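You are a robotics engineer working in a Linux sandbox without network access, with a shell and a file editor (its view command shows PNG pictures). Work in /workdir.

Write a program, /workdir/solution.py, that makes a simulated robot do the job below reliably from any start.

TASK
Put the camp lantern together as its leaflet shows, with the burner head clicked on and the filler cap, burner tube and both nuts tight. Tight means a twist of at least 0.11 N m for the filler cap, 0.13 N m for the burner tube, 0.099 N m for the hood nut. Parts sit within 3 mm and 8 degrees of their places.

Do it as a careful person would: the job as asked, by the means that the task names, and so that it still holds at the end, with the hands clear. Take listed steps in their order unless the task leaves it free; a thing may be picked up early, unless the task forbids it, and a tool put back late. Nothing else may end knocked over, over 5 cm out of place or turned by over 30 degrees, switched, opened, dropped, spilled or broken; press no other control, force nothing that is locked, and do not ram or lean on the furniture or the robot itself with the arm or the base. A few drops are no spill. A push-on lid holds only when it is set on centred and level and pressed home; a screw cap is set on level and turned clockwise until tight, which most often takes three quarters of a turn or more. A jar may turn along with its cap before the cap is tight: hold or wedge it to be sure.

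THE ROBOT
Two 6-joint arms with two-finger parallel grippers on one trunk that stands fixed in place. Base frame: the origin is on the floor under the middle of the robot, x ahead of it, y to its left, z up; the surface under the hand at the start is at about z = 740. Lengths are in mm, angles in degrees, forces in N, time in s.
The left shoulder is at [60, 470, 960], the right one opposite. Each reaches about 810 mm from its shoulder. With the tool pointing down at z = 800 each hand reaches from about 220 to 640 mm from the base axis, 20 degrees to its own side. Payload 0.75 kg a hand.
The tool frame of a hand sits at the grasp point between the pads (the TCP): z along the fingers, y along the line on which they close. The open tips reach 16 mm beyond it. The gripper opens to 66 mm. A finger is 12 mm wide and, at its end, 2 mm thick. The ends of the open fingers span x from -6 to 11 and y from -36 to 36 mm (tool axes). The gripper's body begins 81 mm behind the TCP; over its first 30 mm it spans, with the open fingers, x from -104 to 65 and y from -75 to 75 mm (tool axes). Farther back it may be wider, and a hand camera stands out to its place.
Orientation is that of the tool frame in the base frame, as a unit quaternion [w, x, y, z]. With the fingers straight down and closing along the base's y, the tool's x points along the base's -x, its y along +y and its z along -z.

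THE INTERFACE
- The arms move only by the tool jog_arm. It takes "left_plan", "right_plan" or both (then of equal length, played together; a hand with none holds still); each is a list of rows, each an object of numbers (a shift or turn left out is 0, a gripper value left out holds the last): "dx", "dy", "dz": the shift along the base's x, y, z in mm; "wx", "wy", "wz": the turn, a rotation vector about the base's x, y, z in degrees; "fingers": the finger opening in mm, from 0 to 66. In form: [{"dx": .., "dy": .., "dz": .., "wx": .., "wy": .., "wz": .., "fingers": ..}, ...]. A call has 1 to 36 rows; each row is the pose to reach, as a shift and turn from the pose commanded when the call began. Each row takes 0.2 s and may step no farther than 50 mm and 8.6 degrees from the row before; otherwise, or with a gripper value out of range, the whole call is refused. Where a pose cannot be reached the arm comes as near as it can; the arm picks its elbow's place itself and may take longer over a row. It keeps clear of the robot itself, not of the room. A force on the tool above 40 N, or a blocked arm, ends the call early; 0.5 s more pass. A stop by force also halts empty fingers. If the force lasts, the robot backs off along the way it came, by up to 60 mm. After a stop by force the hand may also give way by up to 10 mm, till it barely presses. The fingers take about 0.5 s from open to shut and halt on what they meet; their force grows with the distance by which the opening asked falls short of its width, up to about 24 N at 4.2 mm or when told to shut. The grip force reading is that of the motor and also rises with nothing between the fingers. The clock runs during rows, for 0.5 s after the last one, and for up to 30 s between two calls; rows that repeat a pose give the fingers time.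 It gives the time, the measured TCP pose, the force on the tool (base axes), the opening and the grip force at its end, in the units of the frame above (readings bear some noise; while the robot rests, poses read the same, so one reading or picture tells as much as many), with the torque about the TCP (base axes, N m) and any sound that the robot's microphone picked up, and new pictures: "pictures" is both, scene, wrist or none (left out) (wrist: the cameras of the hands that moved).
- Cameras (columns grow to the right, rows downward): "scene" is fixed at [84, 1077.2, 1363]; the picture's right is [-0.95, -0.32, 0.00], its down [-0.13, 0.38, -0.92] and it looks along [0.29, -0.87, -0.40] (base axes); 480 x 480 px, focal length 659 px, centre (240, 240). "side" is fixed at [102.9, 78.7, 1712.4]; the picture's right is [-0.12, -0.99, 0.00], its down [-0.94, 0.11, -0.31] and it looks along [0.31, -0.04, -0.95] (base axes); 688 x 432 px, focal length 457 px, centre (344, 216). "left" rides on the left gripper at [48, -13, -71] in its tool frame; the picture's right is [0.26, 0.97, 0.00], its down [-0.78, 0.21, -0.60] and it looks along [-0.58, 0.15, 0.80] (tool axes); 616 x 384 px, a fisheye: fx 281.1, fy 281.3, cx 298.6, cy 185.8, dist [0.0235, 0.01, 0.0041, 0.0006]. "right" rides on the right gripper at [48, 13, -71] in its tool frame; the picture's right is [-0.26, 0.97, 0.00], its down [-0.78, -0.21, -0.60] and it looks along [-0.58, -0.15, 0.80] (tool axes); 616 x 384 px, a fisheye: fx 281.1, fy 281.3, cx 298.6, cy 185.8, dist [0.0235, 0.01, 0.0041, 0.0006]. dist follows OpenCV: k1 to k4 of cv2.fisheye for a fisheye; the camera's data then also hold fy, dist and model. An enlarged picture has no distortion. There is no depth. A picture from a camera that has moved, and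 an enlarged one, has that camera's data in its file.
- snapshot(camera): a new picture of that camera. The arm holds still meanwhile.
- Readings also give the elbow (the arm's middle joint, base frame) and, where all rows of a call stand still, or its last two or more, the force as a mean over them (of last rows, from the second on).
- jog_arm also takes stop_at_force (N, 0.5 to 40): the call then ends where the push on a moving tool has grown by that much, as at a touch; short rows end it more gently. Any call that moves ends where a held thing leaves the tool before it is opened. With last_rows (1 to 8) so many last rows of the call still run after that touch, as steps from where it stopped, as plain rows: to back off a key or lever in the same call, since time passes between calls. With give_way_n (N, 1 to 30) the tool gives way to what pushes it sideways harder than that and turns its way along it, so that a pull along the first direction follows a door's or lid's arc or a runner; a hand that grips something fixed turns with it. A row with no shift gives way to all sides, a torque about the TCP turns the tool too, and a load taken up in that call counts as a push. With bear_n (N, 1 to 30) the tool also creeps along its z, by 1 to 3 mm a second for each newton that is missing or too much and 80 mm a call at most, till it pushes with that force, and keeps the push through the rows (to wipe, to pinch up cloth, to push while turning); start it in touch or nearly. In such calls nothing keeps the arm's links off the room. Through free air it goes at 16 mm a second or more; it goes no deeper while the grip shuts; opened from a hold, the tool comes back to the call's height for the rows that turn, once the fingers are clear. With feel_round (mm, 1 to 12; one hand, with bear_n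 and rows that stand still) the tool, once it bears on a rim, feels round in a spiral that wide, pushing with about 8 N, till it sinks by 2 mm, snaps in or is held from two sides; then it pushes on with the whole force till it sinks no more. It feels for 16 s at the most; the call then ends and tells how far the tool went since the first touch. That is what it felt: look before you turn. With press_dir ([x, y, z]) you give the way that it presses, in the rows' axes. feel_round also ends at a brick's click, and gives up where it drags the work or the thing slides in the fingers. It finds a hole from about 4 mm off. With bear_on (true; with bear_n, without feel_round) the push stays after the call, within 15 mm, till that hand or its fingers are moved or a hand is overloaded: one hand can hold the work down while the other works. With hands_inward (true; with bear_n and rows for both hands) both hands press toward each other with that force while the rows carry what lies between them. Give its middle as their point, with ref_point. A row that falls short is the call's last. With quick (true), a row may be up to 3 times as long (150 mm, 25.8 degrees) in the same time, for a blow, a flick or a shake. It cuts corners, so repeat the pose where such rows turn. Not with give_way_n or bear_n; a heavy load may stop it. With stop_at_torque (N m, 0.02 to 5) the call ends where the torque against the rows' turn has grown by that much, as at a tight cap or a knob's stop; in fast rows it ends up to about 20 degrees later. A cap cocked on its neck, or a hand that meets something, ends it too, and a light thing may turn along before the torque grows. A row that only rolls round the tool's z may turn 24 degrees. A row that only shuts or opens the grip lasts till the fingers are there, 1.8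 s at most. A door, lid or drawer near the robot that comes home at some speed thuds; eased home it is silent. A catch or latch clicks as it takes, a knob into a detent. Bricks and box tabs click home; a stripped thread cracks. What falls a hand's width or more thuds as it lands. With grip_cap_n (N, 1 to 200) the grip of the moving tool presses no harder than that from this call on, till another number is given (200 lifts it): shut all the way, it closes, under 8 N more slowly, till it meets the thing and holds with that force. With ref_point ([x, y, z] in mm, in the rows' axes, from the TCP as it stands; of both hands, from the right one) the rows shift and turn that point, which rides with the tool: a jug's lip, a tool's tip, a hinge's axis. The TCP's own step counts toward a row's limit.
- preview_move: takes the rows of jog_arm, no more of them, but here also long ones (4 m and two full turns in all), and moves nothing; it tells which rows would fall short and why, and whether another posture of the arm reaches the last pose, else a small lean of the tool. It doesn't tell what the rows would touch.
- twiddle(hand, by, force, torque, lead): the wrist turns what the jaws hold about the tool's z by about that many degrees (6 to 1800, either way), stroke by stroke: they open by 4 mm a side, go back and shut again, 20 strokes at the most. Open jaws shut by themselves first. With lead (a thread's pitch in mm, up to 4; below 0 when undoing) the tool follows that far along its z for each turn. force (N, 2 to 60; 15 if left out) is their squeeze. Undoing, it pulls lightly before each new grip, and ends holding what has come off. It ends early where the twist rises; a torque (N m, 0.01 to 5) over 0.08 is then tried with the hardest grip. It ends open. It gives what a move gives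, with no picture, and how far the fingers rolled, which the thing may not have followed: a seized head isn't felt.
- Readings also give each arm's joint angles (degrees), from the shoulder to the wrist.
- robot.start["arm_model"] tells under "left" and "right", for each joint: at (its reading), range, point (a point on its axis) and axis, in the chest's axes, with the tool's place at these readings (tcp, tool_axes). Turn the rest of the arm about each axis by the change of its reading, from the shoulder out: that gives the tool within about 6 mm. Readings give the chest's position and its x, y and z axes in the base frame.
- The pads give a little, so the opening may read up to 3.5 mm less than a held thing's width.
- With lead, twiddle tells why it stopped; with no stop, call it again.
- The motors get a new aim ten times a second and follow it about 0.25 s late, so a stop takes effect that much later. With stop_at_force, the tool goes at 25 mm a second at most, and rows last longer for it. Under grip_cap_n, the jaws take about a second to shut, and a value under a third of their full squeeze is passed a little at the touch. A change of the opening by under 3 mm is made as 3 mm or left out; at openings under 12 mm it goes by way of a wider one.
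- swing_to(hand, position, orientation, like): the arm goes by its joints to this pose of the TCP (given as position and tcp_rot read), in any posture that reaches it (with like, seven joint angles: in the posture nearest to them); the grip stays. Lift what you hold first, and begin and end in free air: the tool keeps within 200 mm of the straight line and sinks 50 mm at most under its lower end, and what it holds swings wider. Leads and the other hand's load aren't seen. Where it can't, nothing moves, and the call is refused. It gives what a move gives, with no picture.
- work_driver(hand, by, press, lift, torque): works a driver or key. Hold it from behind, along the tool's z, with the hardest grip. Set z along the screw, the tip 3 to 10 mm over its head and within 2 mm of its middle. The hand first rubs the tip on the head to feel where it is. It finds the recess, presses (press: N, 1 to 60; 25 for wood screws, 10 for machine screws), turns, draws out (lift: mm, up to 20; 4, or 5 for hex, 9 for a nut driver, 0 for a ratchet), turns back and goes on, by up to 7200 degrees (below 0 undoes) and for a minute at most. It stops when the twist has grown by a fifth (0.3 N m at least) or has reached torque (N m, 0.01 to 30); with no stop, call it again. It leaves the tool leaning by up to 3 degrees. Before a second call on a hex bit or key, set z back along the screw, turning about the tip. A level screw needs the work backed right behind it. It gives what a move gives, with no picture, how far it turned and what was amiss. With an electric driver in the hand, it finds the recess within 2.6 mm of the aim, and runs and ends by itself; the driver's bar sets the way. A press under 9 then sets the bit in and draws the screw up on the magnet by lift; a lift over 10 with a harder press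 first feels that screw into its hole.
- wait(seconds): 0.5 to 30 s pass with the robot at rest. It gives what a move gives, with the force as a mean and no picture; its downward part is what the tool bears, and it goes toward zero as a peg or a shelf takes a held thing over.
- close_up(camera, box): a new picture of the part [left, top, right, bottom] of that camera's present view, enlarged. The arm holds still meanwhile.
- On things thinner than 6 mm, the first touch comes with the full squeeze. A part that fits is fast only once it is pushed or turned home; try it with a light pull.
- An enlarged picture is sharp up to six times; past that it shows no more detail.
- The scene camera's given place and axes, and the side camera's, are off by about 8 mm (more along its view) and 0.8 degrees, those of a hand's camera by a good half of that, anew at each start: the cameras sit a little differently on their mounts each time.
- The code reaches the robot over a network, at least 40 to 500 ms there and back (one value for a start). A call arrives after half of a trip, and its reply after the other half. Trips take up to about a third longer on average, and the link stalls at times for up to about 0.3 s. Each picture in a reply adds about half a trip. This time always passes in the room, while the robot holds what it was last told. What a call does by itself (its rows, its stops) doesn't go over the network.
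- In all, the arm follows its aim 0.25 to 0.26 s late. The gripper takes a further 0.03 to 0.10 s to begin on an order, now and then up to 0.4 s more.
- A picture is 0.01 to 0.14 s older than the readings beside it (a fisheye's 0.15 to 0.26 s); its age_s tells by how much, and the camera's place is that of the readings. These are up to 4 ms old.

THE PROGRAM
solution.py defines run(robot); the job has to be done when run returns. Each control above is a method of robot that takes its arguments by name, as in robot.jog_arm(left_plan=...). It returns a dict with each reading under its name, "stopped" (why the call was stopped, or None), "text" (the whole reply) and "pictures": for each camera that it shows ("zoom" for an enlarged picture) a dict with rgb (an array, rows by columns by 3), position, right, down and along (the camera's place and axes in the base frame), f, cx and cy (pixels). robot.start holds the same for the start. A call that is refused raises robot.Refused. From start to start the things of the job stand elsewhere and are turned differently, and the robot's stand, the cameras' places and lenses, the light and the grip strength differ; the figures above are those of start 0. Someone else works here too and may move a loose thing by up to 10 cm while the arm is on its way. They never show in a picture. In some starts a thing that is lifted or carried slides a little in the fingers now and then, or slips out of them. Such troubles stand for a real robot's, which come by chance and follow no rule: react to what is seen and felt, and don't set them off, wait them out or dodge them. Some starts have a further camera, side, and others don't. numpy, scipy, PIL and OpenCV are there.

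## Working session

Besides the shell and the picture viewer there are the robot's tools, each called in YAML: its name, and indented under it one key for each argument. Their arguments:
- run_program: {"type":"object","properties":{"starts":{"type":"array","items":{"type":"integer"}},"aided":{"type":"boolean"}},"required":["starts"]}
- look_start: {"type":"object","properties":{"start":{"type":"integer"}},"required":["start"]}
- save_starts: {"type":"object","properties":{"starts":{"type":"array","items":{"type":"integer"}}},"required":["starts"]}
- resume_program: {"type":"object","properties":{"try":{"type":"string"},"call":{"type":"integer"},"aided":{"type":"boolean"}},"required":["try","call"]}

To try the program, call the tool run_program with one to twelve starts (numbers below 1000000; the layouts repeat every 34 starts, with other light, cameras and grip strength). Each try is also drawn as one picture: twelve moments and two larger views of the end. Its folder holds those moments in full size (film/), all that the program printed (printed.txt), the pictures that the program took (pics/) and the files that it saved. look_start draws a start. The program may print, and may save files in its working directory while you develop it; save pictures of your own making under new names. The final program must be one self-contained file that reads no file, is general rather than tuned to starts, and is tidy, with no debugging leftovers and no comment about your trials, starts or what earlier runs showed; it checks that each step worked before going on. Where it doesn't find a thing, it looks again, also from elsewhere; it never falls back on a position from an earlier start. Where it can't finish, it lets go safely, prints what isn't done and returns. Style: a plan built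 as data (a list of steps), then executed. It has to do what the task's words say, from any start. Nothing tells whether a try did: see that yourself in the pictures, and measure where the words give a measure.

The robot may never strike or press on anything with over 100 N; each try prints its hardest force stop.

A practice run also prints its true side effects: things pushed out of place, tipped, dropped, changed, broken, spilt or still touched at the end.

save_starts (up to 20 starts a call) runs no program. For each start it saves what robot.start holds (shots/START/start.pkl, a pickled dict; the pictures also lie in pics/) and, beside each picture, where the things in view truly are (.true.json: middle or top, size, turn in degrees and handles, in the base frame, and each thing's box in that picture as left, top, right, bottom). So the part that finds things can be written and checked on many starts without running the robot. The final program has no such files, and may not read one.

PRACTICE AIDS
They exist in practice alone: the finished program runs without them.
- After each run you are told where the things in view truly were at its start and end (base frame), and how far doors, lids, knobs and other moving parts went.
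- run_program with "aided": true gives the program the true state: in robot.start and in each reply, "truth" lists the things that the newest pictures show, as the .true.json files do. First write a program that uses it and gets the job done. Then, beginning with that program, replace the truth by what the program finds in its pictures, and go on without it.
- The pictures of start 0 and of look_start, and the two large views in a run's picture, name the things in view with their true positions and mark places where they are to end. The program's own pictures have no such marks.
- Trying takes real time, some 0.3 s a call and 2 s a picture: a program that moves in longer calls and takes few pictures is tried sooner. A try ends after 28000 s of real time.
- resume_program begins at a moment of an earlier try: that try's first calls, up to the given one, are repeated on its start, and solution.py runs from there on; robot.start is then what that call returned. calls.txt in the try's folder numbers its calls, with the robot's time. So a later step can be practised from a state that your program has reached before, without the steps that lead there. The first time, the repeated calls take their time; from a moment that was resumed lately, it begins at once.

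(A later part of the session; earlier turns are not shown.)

```bash
cd /workdir; cat src/a_head.py src/b_vision.py src/c_shapes.py
```

```text
"""Puts the camp lantern together as its leaflet shows.

Every part is found by fitting the edges of its shape to the hand cameras'
pictures.  The tank is first slid to where both hands reach it from above;
then each part is taken, measured in the fingers, lined up with its seat,
set down and checked.  Lengths are in mm; poses are 4 x 4 matrices.
"""
import copy
from dataclasses import dataclass
from functools import lru_cache

import cv2
import numpy as np
from scipy.sparse import coo_matrix, csgraph
from scipy.spatial import ConvexHull, cKDTree
from scipy.spatial.transform import Rotation


# ---------------------------------------------------------------- geometry

def pose(shift=(0, 0, 0), turn=(0, 0, 0)):
    """The pose with this shift and this rotation vector (degrees)."""
    T = np.eye(4)
    T[:3, :3] = Rotation.from_rotvec(np.array(turn, float), degrees=True).as_matrix()
    T[:3, 3] = shift
    return T


def inv(T):
    U = np.eye(4)
    U[:3, :3] = T[:3, :3].T
    U[:3, 3] = -T[:3, :3].T @ T[:3, 3]
    return U


def apply(T, points):
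    return np.asarray(points, float) @ T[:3, :3].T + T[:3, 3]


def turn_of(T):
    """The rotation vector of a pose, in degrees."""
    return Rotation.from_matrix(T[:3, :3]).as_rotvec(degrees=True)


def yaw_of(T):
    return np.degrees(np.arctan2(T[1, 0], T[0, 0]))


def tilt_of(T):
    return np.degrees(np.arccos(np.clip(T[2, 2], -1, 1)))


def upright(point, yaw=0.0):
    return pose(point, (0, 0, yaw))


def flat(T, height=740.0):
    """The upright pose at this height that is nearest to a pose."""
    return upright((*T[:2, 3], height), yaw_of(T))


def heading_of(tool):
    """Where a tool that points down has its back."""
    return np.degrees(np.arctan2(-tool[0, 1], tool[1, 1]))


def wrap(angle, period=360.0):
    return (angle + period / 2) % period - period / 2


def norm(v):
    return np.linalg.norm(v, axis=-1)


def unit(v):
    v = np.asarray(v, float)
    return v / np.maximum(norm(v), 1e-12)[..., None]


# ------------------------------------------------------------------ shapes

class Lathe:
    """A turned solid.  Its outline of (r, z) runs with the solid on the left;
    a third value of 0 marks a corner that shows no line of its own."""

    def __init__(self, outline, at=(0, 0), sides=True):
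        self.rz = np.array([p[:2] for p in outline], float)
        self.sharp = np.array([len(p) < 3 and p[0] > 0 for p in outline])
        self.at = np.array([*at, 0.0])
        self.sides = sides
        run = unit(np.diff(self.rz, axis=0))
        self.normal = np.c_[run[:, 1], -run[:, 0]]

    def edges(self, eye, step):
        """Points, tangents and outward normals of the lines seen from eye."""
        eye = eye - self.at
        far, toward = np.hypot(eye[0], eye[1]) + 1e-9, np.arctan2(eye[1], eye[0])
        (r, z), (nr, nz) = self.rz.T, self.normal.T
        closed = np.allclose(self.rz[0], self.rz[-1])
        found = []
        for j in range(len(r) - closed):
            if r[j] <= 0:
                continue
            beside = [k % len(nr) for k in (j - 1, j) if closed or 0 <= k < len(nr)]
            a = np.linspace(0, 2 * np.pi, max(12, int(2 * np.pi * r[j] / step)), False)
            facing = sum(nr[k] * (far * np.cos(a) - r[j]) + nz[k] * (eye[2] - z[j]) > 0
                         for k in beside)
            a = toward + a[facing >= 1 if self.sharp[j] else facing == len(beside) - 1]
            c, s, one = np.cos(a), np.sin(a), np.ones(len(a))
            n = unit(self.normal[beside].sum(0))
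            if self.sharp[j] or len(beside) == 2:
                found.append(np.c_[r[j] * c, r[j] * s, z[j] * one, -s, c, 0 * one,
                                   n[0] * c, n[0] * s, n[1] * one])
        for k in np.flatnonzero((nr > 0.05) & self.sides):
            cos = (r[k] - nz[k] * (eye[2] - z[k]) / nr[k]) / far
            count = int(round(norm(self.rz[k + 1] - self.rz[k]) / step))
            if abs(cos) >= 1 or count == 0:
                continue
            t = (np.arange(count)[:, None] + 0.5) / count
            rr, zz = (self.rz[k] + t * (self.rz[k + 1] - self.rz[k])).T
            for a in (toward + np.arccos(cos), toward - np.arccos(cos)):
                c, s = np.cos(a), np.sin(a)
                rest = [-nz[k] * c, -nz[k] * s, nr[k], nr[k] * c, nr[k] * s, nz[k]]
                found.append(np.c_[rr * c, rr * s, zz, np.tile(rest, (count, 1))])
        found = np.vstack(found + [np.zeros((0, 9))])
        found[:, :3] += self.at
        return found

    def skin(self):
        """Points all over the surface."""
        rings = [a + t * (b - a) for a, b in zip(self.rz, self.rz[1:])
                 for t in np.linspace(0, 1, int(norm(b - a) / 6) + 1, False)]
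        return self.at + [(r * np.cos(a), r * np.sin(a), z) for r, z in [*rings, self.rz[-1]]
                          for a in np.linspace(0, 2 * np.pi, int(r) + 3, False)]

    def hides(self, points, eye):
        """Whether the solid lies between each point and the eye."""
        p, d = points - self.at, eye - points
        (r, z), (nr, nz) = self.rz.T, self.normal.T
        level = nr * r[:-1] + nz * z[:-1]
        u, v = level - nz * p[:, 2:], -nz * d[:, 2:]
        a = nr ** 2 * (d[:, :2] ** 2).sum(1)[:, None] - v * v
        b = nr ** 2 * (p[:, :2] * d[:, :2]).sum(1)[:, None] - u * v
        c = nr ** 2 * (p[:, :2] ** 2).sum(1)[:, None] - u * u
        square = b * b - a * c
        a = np.where(abs(a) < 1e-9, 1e-9, a)
        hit = np.zeros(len(p), bool)
        for sign in (-1, 1):
            t = (-b + sign * np.sqrt(np.maximum(square, 0))) / a
            radius = np.hypot(p[:, :1] + t * d[:, :1], p[:, 1:2] + t * d[:, 1:2])
            dr, dz = radius - r[:-1], p[:, 2:] + t * d[:, 2:] - z[:-1]
            along = (nr * dz - nz * dr) / norm(np.diff(self.rz, axis=0))
            hit |= ((t > 0) & (t < 1) & (along >= 0) & (along <= 1)
                    & (abs(nr * dr + nz * dz) < 0.01)).any(1)
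        return hit


class Lines:
    """Straight lines on a surface that faces the given way."""

    def __init__(self, ends, normal=(0, 0, 1)):
        self.ends = np.array(ends, float).reshape(-1, 2, 3)
        self.normals = np.broadcast_to(np.array(normal, float), (len(self.ends), 3))

    def edges(self, eye, step):
        found = [np.zeros((0, 9))]
        for (a, b), n in zip(self.ends, self.normals):
            count = int(round(norm(b - a) / step))
            t = (np.arange(count)[:, None] + 0.5) / max(count, 1)
            found.append(np.c_[a + t * (b - a), np.tile([*unit(b - a), *n], (count, 1))])
        return np.vstack(found)

    def skin(self):
        return self.edges(None, 5.0)[:, :3]

    def hides(self, points, eye):
        return np.zeros(len(points), bool)


class Hull(Lines):
    """The convex solid round some corners; a plain one shows no lines."""

    def __init__(self, corners, plain=False):
        hull = ConvexHull(corners)
        self.planes, self.corners = hull.equations, hull.points[hull.vertices]
        ends, normals = [], []
        for i, others in enumerate([] if plain else hull.neighbors):
            for k, j in enumerate(others):
                if i < j and self.planes[i, :3] @ self.planes[j, :3] < 0.9:
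                    ends.append(hull.points[np.delete(hull.simplices[i], k)])
                    normals.append(unit(self.planes[i, :3] + self.planes[j, :3]))
        super().__init__(ends, np.reshape(normals, (-1, 3)))

    def hides(self, points, eye):
        height = points @ self.planes[:, :3].T + self.planes[:, 3]
        rate = (eye - points) @ self.planes[:, :3].T + 1e-12
        t = -height / rate
        return (np.where(rate < 0, t, 0).max(1).clip(0)
                < np.where(rate > 0, t, 1).min(1).clip(None, 1))


class Placed:
    """Some solids at a pose, as one solid; a clear one hides nothing."""

    def __init__(self, solids, at=np.eye(4), lines=True, clear=False):
        self.solids, self.at, self.lines, self.clear = solids, at, lines, clear

    def outlines(self, eye, step):
        """The edges of each simple solid in it."""
        eye, found = apply(inv(self.at), eye), []
        for solid in self.solids if self.lines else []:
            found += (solid.outlines(eye, step) if isinstance(solid, Placed)
                      else [solid.edges(eye, step)])
        return [np.c_[apply(self.at, e[:, :3]), e[:, 3:6] @ self.at[:3, :3].T,
                      e[:, 6:] @ self.at[:3, :3].T] for e in found]

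    def skin(self):
        return apply(self.at, np.vstack([solid.skin() for solid in self.solids]))

    def hides(self, points, eye):
        back = inv(self.at)
        points, eye = apply(back, points), apply(back, eye)
        hidden = np.zeros(len(points), bool)
        for solid in [] if self.clear else self.solids:
            hidden[~hidden] = solid.hides(points[~hidden], eye)
        return hidden


def box(x, y, z):
    return [(a, b, c) for a in x for b in y for c in z]


# ---------------------------------------------------------------- pictures

def camera_pose(data):
    T = np.eye(4)
    T[:3, :3] = Rotation.from_matrix(
        np.c_[data["right"], data["down"], data["along"]]).as_matrix()
    T[:3, 3] = data["position"]
    return T


class Picture:
    """A picture, its lens, its camera's pose and the solids that ride with it."""

    PAD = 40

    def __init__(self, data, at, screens=()):
        self.maps = {}
        self.rgb = np.asarray(data["rgb"])
        self.image = np.sqrt(self.rgb.astype(np.float32) + 8) * 16
        self.f = np.array([data["f"], data.get("fy", data["f"])], float)
        self.centre = np.array([data["cx"], data["cy"]], float) - 0.5
        self.dist = data.get("dist")
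        self.at, self.eye, self.screens = at, at[:3, 3], list(screens)
        self.size = np.array(self.rgb.shape[1::-1])

    def by_blueness(self):
        """The same picture with glass standing out from wood."""
        other = copy.copy(self)
        r, g, b = np.moveaxis(cv2.GaussianBlur(self.rgb.astype(np.float32), (0, 0), 0.8), -1, 0)
        other.maps = {}
        other.image = np.dstack([500 * (b - r) / (b + r + 30), 4 * np.sqrt(g + 8)])
        return other

    def project(self, points):
        p = apply(inv(self.at), points)
        if self.dist is None:
            return self.centre + self.f * p[..., :2] / np.maximum(p[..., 2:], 1.0)
        off = np.maximum(norm(p[..., :2]), 1e-9)
        a = np.arctan2(off, p[..., 2])
        bent = a * np.polyval([*self.dist[::-1], 1.0], a * a)
        return self.centre + self.f * p[..., :2] * (bent / off)[..., None]

    def holds(self, pixels, margin=3):
        return ((pixels > margin) & (pixels < self.size - 1 - margin)).all(-1)

    def shows(self, points):
        """The share of these points that are in the picture and not behind the fingers."""
        seen = self.holds(self.project(points))
        for screen in self.screens:
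            seen &= ~screen.hides(points, self.eye)
        return seen.mean()

    def scale(self, point):
        """Pixels per mm at a point."""
        return norm(self.project(point + self.at[:3, 0]) - self.project(point))

    def colours(self, pixels, image=None):
        grid = np.asarray(pixels, np.float32).reshape(len(pixels), -1, 2)
        return cv2.remap(self.image if image is None else image, grid, None, cv2.INTER_LINEAR,
                         borderMode=cv2.BORDER_REPLICATE).reshape(*np.shape(pixels)[:-1], -1)

    def visible_edges(self, thing, others=(), spacing=5.0):
        """The points and tangents of a placed thing's lines that this picture shows,
        and weights that give its small features their due."""
        lines = thing.outlines(self.eye, spacing / self.scale(thing.at[:3, 3]))
        e = np.vstack([np.c_[line, np.full(len(line), k)] for k, line in enumerate(lines)])
        e = e[self.holds(self.project(e[:, :3]))]
        for solid in [thing, *others, *self.screens]:
            clear = e[:, :3] + 0.12 * e[:, 6:9] + 0.6 * unit(self.eye - e[:, :3])
            e = e[~solid.hides(clear, self.eye)]
        owner = e[:, 9].astype(int)
        weights = np.bincount(owner).clip(25)[owner] ** -0.5
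        return e[:, :3], e[:, 3:6], weights / max(weights.sum(), 1e-9)

    def across(self, points, tangents):
        """The pixels of points on lines, and the unit normals of these lines there."""
        pixels = self.project(points)
        run = unit(self.project(points + 0.05 * tangents) - pixels)
        return pixels, np.c_[-run[:, 1], run[:, 0]]

    def steps(self, pixels, normals, reach, stride=1.0):
        """How strongly the colour changes across a line, at offsets along each normal."""
        offsets = np.arange(-reach - 1, reach + 2) * stride
        grid = (pixels[:, None, None] + offsets[:, None, None] * normals[:, None, None]
                + np.array([-2, -1, 0, 1, 2.0])[:, None] * (normals[:, None, None, ::-1] * (1, -1)))
        line = self.colours(grid).mean(2)
        return norm(line[:, 2:] - line[:, :-2])

    def edge_maps(self, k):
        """For twelve directions, where the picture, k times smaller, has such an edge."""
        if k not in self.maps:
            small = cv2.resize(self.image, None, fx=1 / k, fy=1 / k, interpolation=cv2.INTER_AREA)
            small = cv2.GaussianBlur(small, (0, 0), 0.7)
            gx, gy = (cv2.Sobel(small, cv2.CV_32F, a, 1 - a) / 4 for a in (1, 0))
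            self.maps[k] = []
            for a in np.arange(12, dtype=np.float32) * np.pi / 12:
                c, s = np.cos(a), np.sin(a)
                g = np.maximum(norm(c * gx + s * gy) - 1.5 * norm(c * gy - s * gx), 0)
                self.maps[k].append(np.pad(cv2.GaussianBlur(g / (g + 14), (0, 0), 0.9), self.PAD))
        return self.maps[k]


# ---------------------------------------------------------- fitting shapes

def shifted(picture, thing, doubt, search, others=()):
    """The pose within search mm of a placed thing's at which its lines match best,
    and how well they do."""
    points, tangents, weights = picture.visible_edges(thing, others, 7.0)
    if len(points) < 8:
        return 0.0, thing.at
    middle = points.mean(0)
    reach = search * picture.scale(middle)
    k = max(1, round(reach / 24))
    r, maps = int(reach / k) + 1, picture.edge_maps(k)
    pixels, normals = picture.across(points, tangents)
    ways = np.round(np.arctan2(normals[:, 1], normals[:, 0]) / np.pi * 12).astype(int) % 12
    cells = np.round((pixels + 0.5) / k - 0.5).astype(int) + Picture.PAD
    score = sum(weight * maps[way][y - r:y + r + 1, x - r:x + r + 1]
                for weight, way, (x, y) in zip(weights, ways, cells))
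    shift = (np.array(np.unravel_index(score.argmax(), score.shape))[::-1] - r) * k
    J = (picture.project(middle + 0.01 * np.eye(3)) - picture.project(middle)).T / 0.01
    gain = doubt[:3, :3] @ J.T
    return score.max(), pose(gain @ np.linalg.solve(J @ gain + 1e-3 * np.eye(2), shift)) @ thing.at


def nearest_edges(picture, pixels, normals, reach):
    """For each point of a line: the offset of the likeliest edge, and its weight."""
    r = int(np.ceil(reach)) + 1
    g = picture.steps(pixels, normals, r)
    peak = (g[:, 1:-1] >= g[:, :-2]) & (g[:, 1:-1] > g[:, 2:])
    firm = g[:, 1:-1] ** 2 / (g[:, 1:-1] ** 2 + 10.0 ** 2)
    score = peak * firm * np.exp(-0.5 * (np.arange(1 - r, r) / (0.7 * reach)) ** 2)
    best, rows = score.argmax(1), np.arange(len(g))
    a, b, c = (g[rows, best + i] for i in range(3))
    offset = best + 1 - r + (0.5 * (a - c) / np.minimum(a - 2 * b + c, -1e-6)).clip(-0.5, 0.5)
    return offset, firm[rows, best] * peak[rows, best]


def spread(*deviations):
    """The covariance of independent errors: shifts along x, y, z and turns round them."""
    return np.diag(np.square(deviations, dtype=float))


def change(before, after, pivot=(0, 0, 0)):
    """The shift of a thing's pivot and its turn between two poses."""
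    return np.r_[apply(after, pivot) - apply(before, pivot), turn_of(after @ inv(before))]


def changed(at, by, pivot=(0, 0, 0)):
    centre = apply(at, pivot)
    return pose(centre + by[:3], by[3:]) @ pose(-centre) @ at


class Fit:
    """A fitted pose, its covariance, and the share of the lines in view that lie on edges."""

    def __init__(self, at, doubt, share=0.0, count=0):
        self.at, self.doubt, self.share, self.count = at, doubt, share, count


def refine(view, solids, at, guess, doubt, others, pivot):
    """Moves the solids from a pose till their lines lie on the picture's edges."""
    stiff = np.linalg.inv(doubt)
    for stage, reach in enumerate((9, 7, 6, 5, 4, 3, 3, 2.5, 2.5, 2.5)):
        if stage in (0, 3, 7):
            x, t, due = view.visible_edges(Placed(solids, at), others)
            x, t = apply(inv(at), x), t @ at[:3, :3]
        if len(x) < 12:
            return Fit(at, doubt)
        points = apply(at, x)
        pixels, normals = view.across(points, t @ at[:3, :3].T)
        offset, firm = nearest_edges(view, pixels, normals, reach)
        pull = np.stack([((view.project(points + 0.01 * a) - pixels) * normals).sum(1)
                         for a in np.eye(3)], 1) / 0.01
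        J = np.c_[pull, np.radians(np.cross(points - apply(at, pivot), pull))]
        weight = firm * due * min(len(x), 40) / ((0.35 * reach) ** 2 + (0.15 * norm(pull)) ** 2)
        off, move = change(guess, at, pivot), np.zeros(6)
        for _ in range(4):
            w = weight / (1 + ((offset - J @ move) / (0.35 * reach)) ** 2)
            left = np.linalg.inv(J.T * w @ J + stiff)
            move = left @ (J.T * w @ offset - stiff @ off)
        at = changed(at, move, pivot)
    return Fit(at, left, due @ (firm * (abs(offset - J @ move) < 1.7)), len(x))


def fit(view, solids, guess, doubt, search, others=(), pivot=(0, 0, 0), yaws=()):
    """The pose of the solids that matches a picture best.  doubt is the covariance of the
    guess at the pivot; the search goes so many mm to all sides, and through these yaws."""
    def likeliest(poses, reach, count):
        starts = [shifted(view, Placed(solids, at), doubt, reach, others) for at in poses]
        return [at for _, at in sorted(starts, key=lambda start: -start[0])[:count]]

    def best(starts):
        return max((refine(view, solids, at, guess, doubt, others, pivot) for at in starts),
                   key=lambda f: f.share)

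    def turned(at, angles):
        return [at @ pose(turn=(0, 0, angle)) for angle in angles]

    def staggered(poses, by):
        return [pose(d * by * ray) @ at for d in depths for at in poses]

    ray = unit(apply(guess, pivot) - view.eye)
    vague = (ray @ np.linalg.inv(doubt[:3, :3]) @ ray) ** -0.5
    depths = np.arange(-2.4, 2.5, 1.2 if vague > 2 else 2.4) if vague > 0.8 else [0]
    starts = likeliest(turned(guess, yaws), search, 2) if len(yaws) > 1 else [guess]
    found = best(likeliest(staggered(starts, vague), search, 3))
    for _ in range(3):
        starts, before = [found.at], found.share
        if len(yaws):
            starts += likeliest(turned(found.at, (-6, -4, -2, 2, 4, 6)), 1.5, 2)
        if len(yaws) and np.ptp(yaws) > 180:
            starts += likeliest(turned(found.at, range(174, 187, 2)), 1.5, 2)
        if vague > 2 and found.share < 0.75:
            starts += likeliest(staggered([found.at], vague / 2), 8, 2)
        found = best(starts)
        if found.share < before + 0.03:
            break
    return found


# -------------------------------------------------------------- the things

TABLE = 740.0
ROD = 36.5      # from the lantern's axis to a rod
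PORT = 41.1     # from the tank's axis to the pump bush and to the filler neck


def hole(radius, z, at):
    return Lathe([(radius + 0.5, z + 0.01, 0), (radius, z + 0.01), (radius, z - 0.01, 0)], at)


def rim(corners):
    return Lines([(corners[i], corners[i - 1]) for i in range(len(corners))])


SHAPES = {
    "tank": [
        Lathe([(0, 0), (58.8, 0), (58.8, 2, 0), (56.5, 4.9), (56.5, 41.5, 0), (55.6, 45.2, 0),
               (54.4, 48.6, 0), (52.4, 51, 0), (50.6, 52), (23.45, 52), (23.45, 54.9),
               (21.5, 57), (0, 57)]),
        Lathe([(8.35, 52), (8.35, 56.9), (5.45, 56.9), (5.45, 40)], (0, PORT)),
        Lathe([(8, 52), (8, 60.9), (7, 62), (0, 62)], (0, -PORT)),
        Hull(box((-5.95, 5.95), (-7.95, 7.95), (57, 84.9)) + box((-4.6, 4.6), (-6.5, 6.5), (87.3,))),
        Lathe([(3.95, 87.3), (3.95, 96.3), (2.95, 98), (0, 98)]),
        Placed([Lathe([(0, 65.5), (10.9, 65.5), (10.9, 71), (0, 71)]),
                Lathe([(2.4, 56.4, 0), (2.4, 65.5)])], pose((0, 0, 35.9), (0, -90, 0)))],
    "block": [Hull(box((-65, 65), (-85, 85), (0, 27)))],
    "plunger": [Lathe([(2.45, 8, 0), (2.45, 36.4), (8.2, 36.4), (8.8, 37.1), (8.8, 48.9),
                       (7.85, 50), (0, 50)])],
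    "cap": [Lathe([(0, 0), (11.85, 0), (11.85, 9.45), (11.85, 12.9), (10.9, 14), (0, 14)])],
    "collar": [Lathe([(23.95, 0), (27, 0), (27, 27.3), (26.65, 27.8), (23.95, 27.8),
                      (23.95, 0)])],
    "frame": [
        Lathe([(0, 0), (42.35, 0.2), (42.35, 4), (31.85, 4), (31.85, 10), (29.15, 10), (29.15, 4),
               (12.8, 4), (12.8, 9), (0, 9)]),
        rim([(6.2, 8.2, 9), (-6.2, 8.2, 9), (-6.2, -8.2, 9), (6.2, -8.2, 9)]),
        *(Lathe([(2.3, 4), (2.3, 73.4), (2.3, 83.7), (1.5, 85), (0, 85)], (0, y))
          for y in (ROD, -ROD))],
    "tube": [Lathe([(0, 0), (8.75, 0), (8.75, 12.4), (6.5, 12.4), (6.5, 22), (4, 22), (4, 27),
                    (3, 28), (0, 28)])],
    "head": [Lathe([(0, 0), (13, 0), (13, 3.3), (8.05, 3.3), (8.05, 12.4, 0), (6.5, 14.5),
                    (0, 14.5)])],
    "mantle": [Lathe([(0, 0), (11.5, 0), (11.5, 11.6), (11.5, 11.9, 0), (12, 17.6, 0),
                      (10.5, 22.6, 0), (6.2, 26, 0), (2.9, 27, 0), (0, 27)])],
    "globe": [Placed([Lathe([(26.3, 0), (29.1, 0), (29.1, 68), (26.3, 68), (26.3, 0)])],
                     clear=True)],
    "hood": [Lathe([(0, 0), (47.2, 0), (47.2, 2.9), (20.65, 2.9), (20.65, 11.9, 0),
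                    (19.9, 12.8, 0), (10, 15.3, 0), (0, 16)]),
             *(hole(3.1, 2.9, (0, y)) for y in (ROD, -ROD))],
    "nut": [Lathe([(0, 0), (5.55, 0), (5.55, 10.3), (8, 10.3), (8, 20.5), (7.55, 21), (2.8, 21),
                   (2.8, 10, 0)])],
}

# Where the small parts stand on the block.
ON_BLOCK = {"plunger": (-38, 58, 5), "cap": (-38, 0, 27), "tube": (-38, -58, 27),
            "nut 1": (38, 58, 27), "nut 2": (38, 0, 27), "head": (38, -58, 27)}


def kind_of(name):
    return name.split()[0]


def shape_of(name):
    return SHAPES[kind_of(name)]


@dataclass
class Part:
    """How a part is held and where it goes."""
    width: float            # between the fingers
    tips: float             # height of the finger tips over its foot
    seat: tuple             # of its foot on the tank
    entry: float            # height of its foot where it first meets its seat
    lean: float = 50        # of the hand, at the most
    squeeze: float = 200    # of the grip, in N
    keyed: bool = False     # whether it goes on only in line with the rods
    across: tuple = None    # turns of the hand against the part that may be used


PARTS = {
    "tank": Part(16, 62, (0, 0, 0), 0, across=(-20, -10, 0, 10, 20)),
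    "cap": Part(24, 4.5, (0, -PORT, 53), 62.1, lean=0),
    "plunger": Part(17.6, 39, (0, PORT, 21), 57.1),
    "collar": Part(54, 15, (0, 0, 52.1), 57.1),
    "frame": Part(25.6, 5, (0, 0, 79.9), 87.1, keyed=True, across=(-30, -20, -10, 0, 10, 20, 30)),
    "tube": Part(17.5, 6, (0, 0, 88.9), 98.1, lean=0),
    "head": Part(16.1, 5, (0, 0, 110.9), 116.9, lean=20),
    "mantle": Part(23, 8, (0, 0, 114.2), 125.4, squeeze=8),
    "globe": Part(58.2, 52, (0, 0, 83.9), 89.9, squeeze=12),
    "hood": Part(41.3, 5, (0, 0, 151.9), 164.9, keyed=True),
    "nut 1": Part(16, 13, (0, ROD, 154.8), 164.9, lean=0),
    "nut 2": Part(16, 13, (0, -ROD, 154.8), 164.9, lean=0),
}
```

```bash
cd /workdir; cat src/d_arm.py src/e_hand.py src/f_search.py
```

```text
# ---------------------------------------------------------------- the arms

class Trouble(Exception):
    """A step that did not work."""


class Lost(Trouble):
    """A thing is not where it was."""


def spin(axis, degrees):
    """Rotation matrices about y or z, for any number of angles."""
    c, s = np.cos(np.radians(degrees)), np.sin(np.radians(degrees))
    o, i = 0 * c, 0 * c + 1
    rows = [c, o, s, o, i, o, -s, o, c] if axis == "y" else [c, -s, o, s, c, o, o, o, i]
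    return np.stack(rows, -1).reshape(*np.shape(c), 3, 3)


def pointing(tcp, heading, lean=0.0, roll=0.0):
    """A tool pose: the fingers lean from straight down toward the heading; without
    roll they close across the heading and the camera is on the near side."""
    T = np.eye(4)
    T[:3, :3] = spin("z", heading) @ spin("y", 180.0 - lean) @ spin("z", roll)
    T[:3, 3] = tcp
    return T


class Links:
    """The kinematics of an arm.  Its angles are the waist's, the upper arm's from
    upright, the elbow's bend, the forearm's roll, the wrist's bend and the hand's roll."""

    def __init__(self, start, side):
        model = start["arm_model"][side]
        shoulder, elbow, wrist = np.array(model["point"])[[1, 3, 5]]
        self.shoulder = start["chest position"] + shoulder @ np.array(start["chest axes"])
        self.upper, self.fore = norm(elbow - shoulder), norm(wrist - elbow)
        self.hand = norm(model["tcp"] - wrist)

    def chain(self, q):
        """The tool's pose, and each joint's axis and a point on it."""
        waist = spin("z", q[0])
        upper = waist @ spin("y", q[1])
        fore = upper @ spin("y", q[2]) @ spin("z", q[3])
        elbow = self.shoulder + self.upper * upper[:, 2]
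        wrist = elbow + self.fore * fore[:, 2]
        T = np.eye(4)
        T[:3, :3] = fore @ spin("y", q[4]) @ spin("z", q[5])
        T[:3, 3] = wrist + self.hand * T[:3, 2]
        axes = np.array([waist[:, 2], waist[:, 1], waist[:, 1], fore[:, 2], fore[:, 1], T[:3, 2]])
        return T, axes, np.array([self.shoulder, self.shoulder, elbow, wrist, wrist, wrist])

    def pose(self, q):
        return self.chain(q)[0]

    def rates(self, q, point):
        """How a point that rides with the tool shifts and turns for a degree of each joint."""
        _, axes, points = self.chain(q)
        return np.c_[np.radians(np.cross(axes, point - points)), axes].T

    def angles(self, T):
        """The angles for a pose; the elbow is straight where it is out of reach."""
        w = T[:3, 3] - self.hand * T[:3, 2] - self.shoulder
        cos = (w @ w - self.upper ** 2 - self.fore ** 2) / (2 * self.upper * self.fore)
        bend = np.arccos(np.clip(cos, -1, 1))
        lift = (np.arctan2(norm(w[:2]), w[2])
                - np.arctan2(self.fore * np.sin(bend), self.upper + self.fore * np.cos(bend)))
        q = np.degrees([np.arctan2(w[1], w[0]), lift, bend])
        R = (spin("z", q[0]) @ spin("y", q[1] + q[2])).T @ T[:3, :3]
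        return np.r_[q, np.degrees([np.arctan2(R[1, 2], R[0, 2]), np.arccos(R[2, 2].clip(-1, 1)),
                                    np.arctan2(R[2, 1], -R[2, 0])])]

    @staticmethod
    def room(q):
        """By how many degrees the angles keep clear of the limits and of straight joints."""
        return min(78 - q[1], q[2] - 16, 160 - q[2], 100 - abs(q[3]), q[4] - 15, 122 - q[4],
                   170 - abs(q[5]))


class Arm:
    """An arm with soft joints.  Each joint trails its aim by up to its PLAY, so a move
    aims past its goal by that much, and the readings are used to correct what is left."""

    PLAY = np.array([0.10, 1.22, 0.28, 0.14, 0.14, 0.08])

    def __init__(self, robot, side):
        self.robot, self.side = robot, side
        self.links = Links(robot.start, side)
        self.offsets = np.zeros(6)
        self.read(robot.start)
        self.aim, self.sag, self.tracked = self.q.copy(), np.array([0, -0.3, -0.5, 0, 0, 0]), True

    def read(self, reply):
        w, *xyz = reply[self.side + "_tcp_rot"]
        turn = Rotation.from_quat([*xyz, w]).as_rotvec(degrees=True)
        self.q = self.links.angles(pose(reply[self.side + "_position"], turn))
        self.gap = reply[self.side + "_finger_gap"]
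        self.force = np.array(reply[self.side + "_contact_force"])
        self.torque = np.array(reply[self.side + "_torque"])
        self.reply = reply

    @property
    def tool(self):
        """Where the tool is thought to be."""
        return self.links.pose(self.q + self.offsets)

    def angles(self, T):
        """The readings at which the tool has this pose."""
        return self.links.angles(T) - self.offsets

    def send(self, aims, fingers=None, **options):
        """Takes the motors' aims through these angles; tells whether they got there."""
        steps = [self.aim]
        for aim in aims:
            step = inv(self.links.pose(steps[-1])) @ self.links.pose(aim)
            count = int(max(norm(step[:3, 3]) / 42, norm(turn_of(step)) / 7.8)) + 1
            steps += list(np.linspace(steps[-1], aim, count + 1)[1:])
        for first in range(1, len(steps), 36):
            base, rows = self.links.pose(self.aim + self.sag), []
            for aim in steps[first:first + 36]:
                T = self.links.pose(aim + self.sag)
                change = np.r_[T[:3, 3] - base[:3, 3], turn_of(T @ inv(base))]
                rows.append(dict(zip(("dx", "dy", "dz", "wx", "wy", "wz"), change.tolist())))
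                if fingers is not None:
                    rows[-1]["fingers"] = float(fingers)
            self.read(self.robot.jog_arm(**{self.side + "_plan": rows}, **options))
            self.aim = aim
            if self.reply["stopped"]:
                self.aim, self.tracked = self.q.copy(), False
                return False
        return True

    def follow(self, path, loaded=False, **options):
        """Leads the joints along a path of readings, with their play taken up."""
        before, lag, aims = self.q, self.aim - self.q, []
        for last, q in zip([self.q, *path], path):
            lag = np.where(abs(q - last) > 0.01, np.sign(q - last) * self.PLAY, lag)
            aims += [q + lag] if aims else [last + lag, q + lag]
        done = self.send(aims + aims[-1:], **options)
        if done and not loaded:
            self.find_aim(before, lag, range(6))
        return done

    def find_aim(self, before, lag, joints):
        """Joints that have just moved freely show where their aims truly lie."""
        moved = ((self.q - before) * np.sign(lag) > 0.15) | (abs(self.q - before) > 2)
        lag = np.where(moved, lag, (self.aim - self.q).clip(-self.PLAY, self.PLAY))
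        off = np.where(np.isin(range(6), joints), self.q + lag - self.aim, 0)
        self.aim, self.sag = self.aim + off, self.sag - self.tracked * off
        self.tracked |= moved[1:5].all()

    def line(self, target, pace=25.0, **options):
        """Moves the tool straight to a pose, by pace mm a row at the most."""
        here = self.tool
        shift, turn = target[:3, 3] - here[:3, 3], turn_of(inv(here) @ target)
        count = int(max(norm(shift) / pace, norm(turn) / 7)) + 1
        path = [self.angles(pose(t * shift) @ here @ pose(turn=t * turn))
                for t in np.arange(1, count + 1) / count]
        if min(self.links.room(q) for q in path) < -4:
            raise Trouble("out of reach")
        return self.follow(path, **options)

    def relax(self):
        """Takes back whatever the aim lies beyond the joints' play."""
        self.send([self.q + (self.aim - self.q).clip(-self.PLAY, self.PLAY)])

    def error(self, target, point=(0, 0, 0)):
        """The shift of a point of the tool, and the turn, that are missing to a pose."""
        return apply(target, point) - apply(self.tool, point), turn_of(target @ inv(self.tool))

    def settle(self, target, across=0.5, height=1.5, tilt=0.8, point=(0, 0, 0), tries=8):
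        """Corrects the pose till a point of the tool is that near its place."""
        for _ in range(tries):
            shift, turn = self.error(target, point)
            if abs(shift[2]) > height or norm(turn[:2]) > tilt:
                self.follow([self.angles(target)])
            elif norm(shift[:2]) > across or abs(turn[2]) > tilt:
                J = self.links.rates(self.q + self.offsets, apply(self.tool, point))
                step = np.zeros(6)
                step[[0, 4, 5]] = np.linalg.solve(J[[0, 1, 5]][:, [0, 4, 5]], [*shift[:2], turn[2]])
                self.follow([self.q + np.where(abs(step) > (0.02, 0, 0, 0, 0.06, 0.3), step, 0)])
            else:
                return True
        return False

    def steer(self, point, goal, slack=0.3):
        """One step that lowers a point of the tool to a goal by waist, shoulder and wrist.
        If something stops it above the goal, the shoulder presses it there lightly."""
        before, here, lag = self.q, apply(self.tool, point), self.aim - self.q
        J = self.links.rates(self.q + self.offsets, here)[:3]
        sink = np.linalg.solve(J[:, [0, 1, 4]], goal - here)[1]
        likely = np.clip(sink, 0, 2 / abs(J[2, 1])) * (lag[1] < self.PLAY[1] + 0.22)
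        step = np.zeros(6)
        step[[0, 4]] = np.linalg.solve(J[:2, [0, 4]], (goal - here - likely * J[:, 1])[:2])
        step *= abs(step) * norm(J.T) > slack
        lag = np.where(step != 0, np.sign(step) * self.PLAY, lag)
        step[1], lag[1] = sink, self.PLAY[1]
        self.send([self.q + lag + step] * 2)
        self.find_aim(before, lag, [0, 4])


# --------------------------------------------------------------- the hands

TIPS = (0, 0, 14)


def both_fingers(points, gap):
    return [(np.array(points, float) + (0, gap / 2, 0)) * (1, side, 1) for side in (1, -1)]


def finger_lines(gap):
    front, back, notch = (8.1, -0.12, 16.2), (-1.9, -0.12, 16.2), (1.85, 1.67, -1.5)
    ends = [(front, back), (back, (-15.8, 3.76, -22.2)), (front, (13.6, 2.75, -12.2)),
            ((8.1, 1.7, 16.2), (13.6, 14.4, -12.2)), (notch, (4.9, 3.25, -17.2)),
            (notch, (-5.65, 3.76, -22.2))]
    return [Lines(e) for e in both_fingers(ends, gap)]


def finger_bodies(gap):
    corners = (box((8.6, -2.4), (-0.5, 2.3), (16.7,)) + box((21, -26), (6, 24), (-40,))
               + box((29, -29), (6, 26), (-52,)) + box((29, -29), (6, 26), (-62,)))
    return [Hull(c, plain=True) for c in both_fingers(corners, gap)]


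class Hand(Arm):
    """An arm with its fingers and its camera.  The offsets of its joints are learnt
    from things that are known to stand upright at a known height."""

    def __init__(self, robot, side):
        super().__init__(robot, side)
        self.lens = robot.start["pictures"][side]
        self.camera = inv(self.links.pose(self.q)) @ camera_pose(self.lens)
        self.sign = 1 if side == "left" else -1
        self.mount, self.measured = np.eye(4), False
        self.holds, self.held, self.resting = None, None, False
        back = np.linalg.inv(self.links.rates(self.q, self.tool[:3, 3]))
        self.vague = back @ spread(4, 4, 4, 2, 2, 2) @ back.T + 0.1 * np.eye(6)
        self.doubt, self.learnt_at = self.vague, self.q

    def load(self):
        return [Placed(shape_of(self.holds), self.tool @ self.held)] if self.holds else []

    def picture(self, data):
        at = self.links.pose(self.q) @ self.camera
        at[:3, :3] = camera_pose(data)[:3, :3]
        picture = Picture(data, self.tool @ self.mount @ inv(self.links.pose(self.q)) @ at,
                          [Placed(finger_bodies(self.gap), self.tool)])
        picture.tool = self.tool
        return picture

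    def snapshot(self):
        self.read(self.robot.wait(seconds=0.5))
        return self.picture(self.robot.snapshot(camera=self.side)["pictures"][self.side])

    def zoom(self, points):
        """An enlarged picture round these points."""
        self.read(self.robot.wait(seconds=0.5))
        view = Picture(self.lens, self.tool @ self.mount @ self.camera)
        pixels = view.project(points).clip(0, view.size)
        least = max(90, view.size[0] * view.scale(np.mean(points, 0)) / 8)
        size = min(max(np.ptp(pixels, axis=0).max(), least), view.size[1] - 2)
        corner = ((pixels.min(0) + pixels.max(0) - size) / 2).clip(0, view.size - size - 1)
        frame = [int(v) for v in (*corner, *(corner.astype(int) + size))]
        return self.picture(self.robot.close_up(camera=self.side, box=frame)["pictures"]["zoom"])

    def grip(self, gap, **options):
        self.read(self.robot.jog_arm(**{self.side + "_plan": [{"fingers": float(gap)}]}, **options))

    def find_fingers(self):
        """Measures where the fingers truly lie in the camera's view, half shut and open."""
        found = []
        for gap in (30, 66):
            self.grip(gap)
            lines = finger_lines(self.gap)
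            ends = np.vstack([line.ends for line in lines]).reshape(-1, 3)
            view = self.zoom(apply(self.tool, np.vstack([ends + 8, ends - 8])))
            view.screens, tool = [], view.tool
            best = fit(view, lines, tool, spread(4, 4, 4, 0.1, 0.1, 0.1), 12)
            found.append(change(np.eye(4), inv(best.at) @ tool))
            if best.share < 0.5:
                return
        if norm(found[0] - found[1]) < 3:
            self.mount, self.measured = changed(self.mount, np.mean(found, 0)), True

    def measure(self, view, solids, guess, search, others, pivot, yaws):
        """Fits a thing that stands upright; a round one is given no yaws."""
        travel = min(norm((self.q - self.learnt_at)[:5]) / 150, 0.4)
        self.doubt, self.learnt_at = self.doubt + self.vague * (travel ** 2 + 0.001), self.q
        J = self.links.rates(self.q + self.offsets, apply(guess, pivot))
        doubt = J @ self.doubt @ J.T + spread(60, 60, 0.2, 0.1, 0.1, 300 if len(yaws) else 0.1)
        found = fit(view, solids, guess, doubt, search, others, pivot, yaws)
        found.gain = -self.doubt @ J.T @ np.linalg.inv(doubt)
        found.step, found.gained = change(guess, found.at, pivot), doubt - found.doubt
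        found.pivot, found.height = pivot, guess[2, 3]
        return found

    def learn(self, found):
        """Takes a measurement into the joints' offsets; gives the thing's pose."""
        before = self.tool
        self.offsets = self.offsets + found.gain @ found.step
        self.doubt = self.doubt - found.gain @ found.gained @ found.gain.T
        at = self.tool @ inv(before) @ found.at
        at = upright(apply(at, found.pivot), yaw_of(at)) @ pose(np.negative(found.pivot))
        at[2, 3] = found.height
        return at


# ------------------------------------------------------ searching the table

# Tints against the table's (log brightness, red to green, blue to green), and their range.
GREEN = (-0.7, -0.67, 0.02), (0.4, 0.15, 0.15)
GREY = (-0.15, -0.15, 0.3), (0.4, 0.09, 0.1)
BLACK = (-0.7, -0.2, 0.42), (0.5, 0.1, 0.14)
BRASS = (-0.3, 0.1, -0.85), (0.9, 0.2, 0.35)
WHITE = (0.35, -0.17, 0.33), (0.3, 0.09, 0.1)
SHADE = (-0.9, -0.03, 0.06), (0.3, 0.1, 0.15)
HAZE = (0.08, -0.14, 0.22), (0.25, 0.08, 0.08)

# The height and radius of each thing's patch as seen from above, and its tint.
LOOKS = {"tank": (45, 54, GREEN), "hood": (3, 47, GREEN), "frame": (4, 42, GREY),
         "collar": (24, 25, SHADE), "mantle": (15, 12, WHITE), "globe": (34, 30, HAZE),
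         "cap": (11, 12, BRASS), "tube": (12, 9, BRASS), "head": (7, 12, BLACK),
         "plunger": (44, 9, BLACK), "nut": (16, 8, GREY)}


class Chart:
    """A wide picture laid out on a level plane."""

    CELL = 2.5
    XY = np.stack(np.meshgrid(np.arange(170, 820, CELL), np.arange(-460, 480, CELL)), -1)

    def __init__(self, view, height):
        points = np.dstack([self.XY, np.full(self.XY.shape[:2], height)])
        pixels = view.project(points)
        self.seen = view.holds(pixels) & (norm((pixels - view.centre) / view.f) < 1.08)
        for screen in view.screens:
            self.seen[self.seen] = ~screen.hides(points[self.seen], view.eye)
        logs = view.colours(pixels, np.log(view.rgb.astype(np.float32) + 6))
        r, g, b = np.moveaxis(logs, -1, 0)
        self.tints = np.dstack([(r + g + b) / 3, r - g, b - g])
        self.wood = self.seen & (r - b > 0.3) & (r - g > 0.05) & (g > 3.8)
        self.tints -= np.median(self.tints[self.wood], 0) if self.wood.any() else 0

    def mean(self, values, inner, outer):
        n = int(outer / self.CELL) + 1
        far = np.hypot(*np.mgrid[-n:n + 1, -n:n + 1]) * self.CELL
        ring = ((far >= inner) & (far < outer)).astype(np.float32)
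        return cv2.filter2D((values * self.seen).astype(np.float32), -1, ring / ring.sum(),
                            borderType=cv2.BORDER_CONSTANT)

    def patches(self, radius, colour):
        """How much each place looks like a round patch of this colour on wood."""
        like = np.exp(-0.5 * (((self.tints - colour[0]) / colour[1]) ** 2).sum(-1))
        ring = radius + 6, 1.3 * radius + 14
        bare = self.mean(self.wood * (1 - like), *ring) / (self.mean(1, *ring) + 0.1)
        return self.mean(like, 0, radius) * bare


def candidates(view, name, taken=(), count=3):
    """The likeliest poses of a thing in a wide picture, away from the taken circles."""
    def patches(kind, foot):
        height, radius, colour = LOOKS[kind]
        return Chart(view, TABLE + foot + height).patches(radius, colour)

    if name == "block":
        parts = [(patches(kind_of(part), at[2]), at) for part, at in ON_BLOCK.items()]
        yaws, radius = np.arange(-180, 180, 5), 65
        scores = [np.mean([np.roll(score, np.rint(-spin("z", yaw) @ at / Chart.CELL)[:2].astype(int),
                                   (1, 0)) for score, at in parts], 0) for yaw in yaws]
    else:
        yaws, radius, scores = [0], LOOKS[kind_of(name)][1], [patches(kind_of(name), 0)]
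    score, best, found = np.max(scores, 0), np.argmax(scores, 0), []
    for centre, size in taken:
        score[norm(Chart.XY - centre[:2]) < size + radius - 14] = 0
    while len(found) < count and score.max() > 0.1:
        k = np.unravel_index(score.argmax(), score.shape)
        found.append(upright((*Chart.XY[k], TABLE), yaws[best[k]]))
        score[norm(Chart.XY - Chart.XY[k]) < radius + 10] = 0
    return found
```

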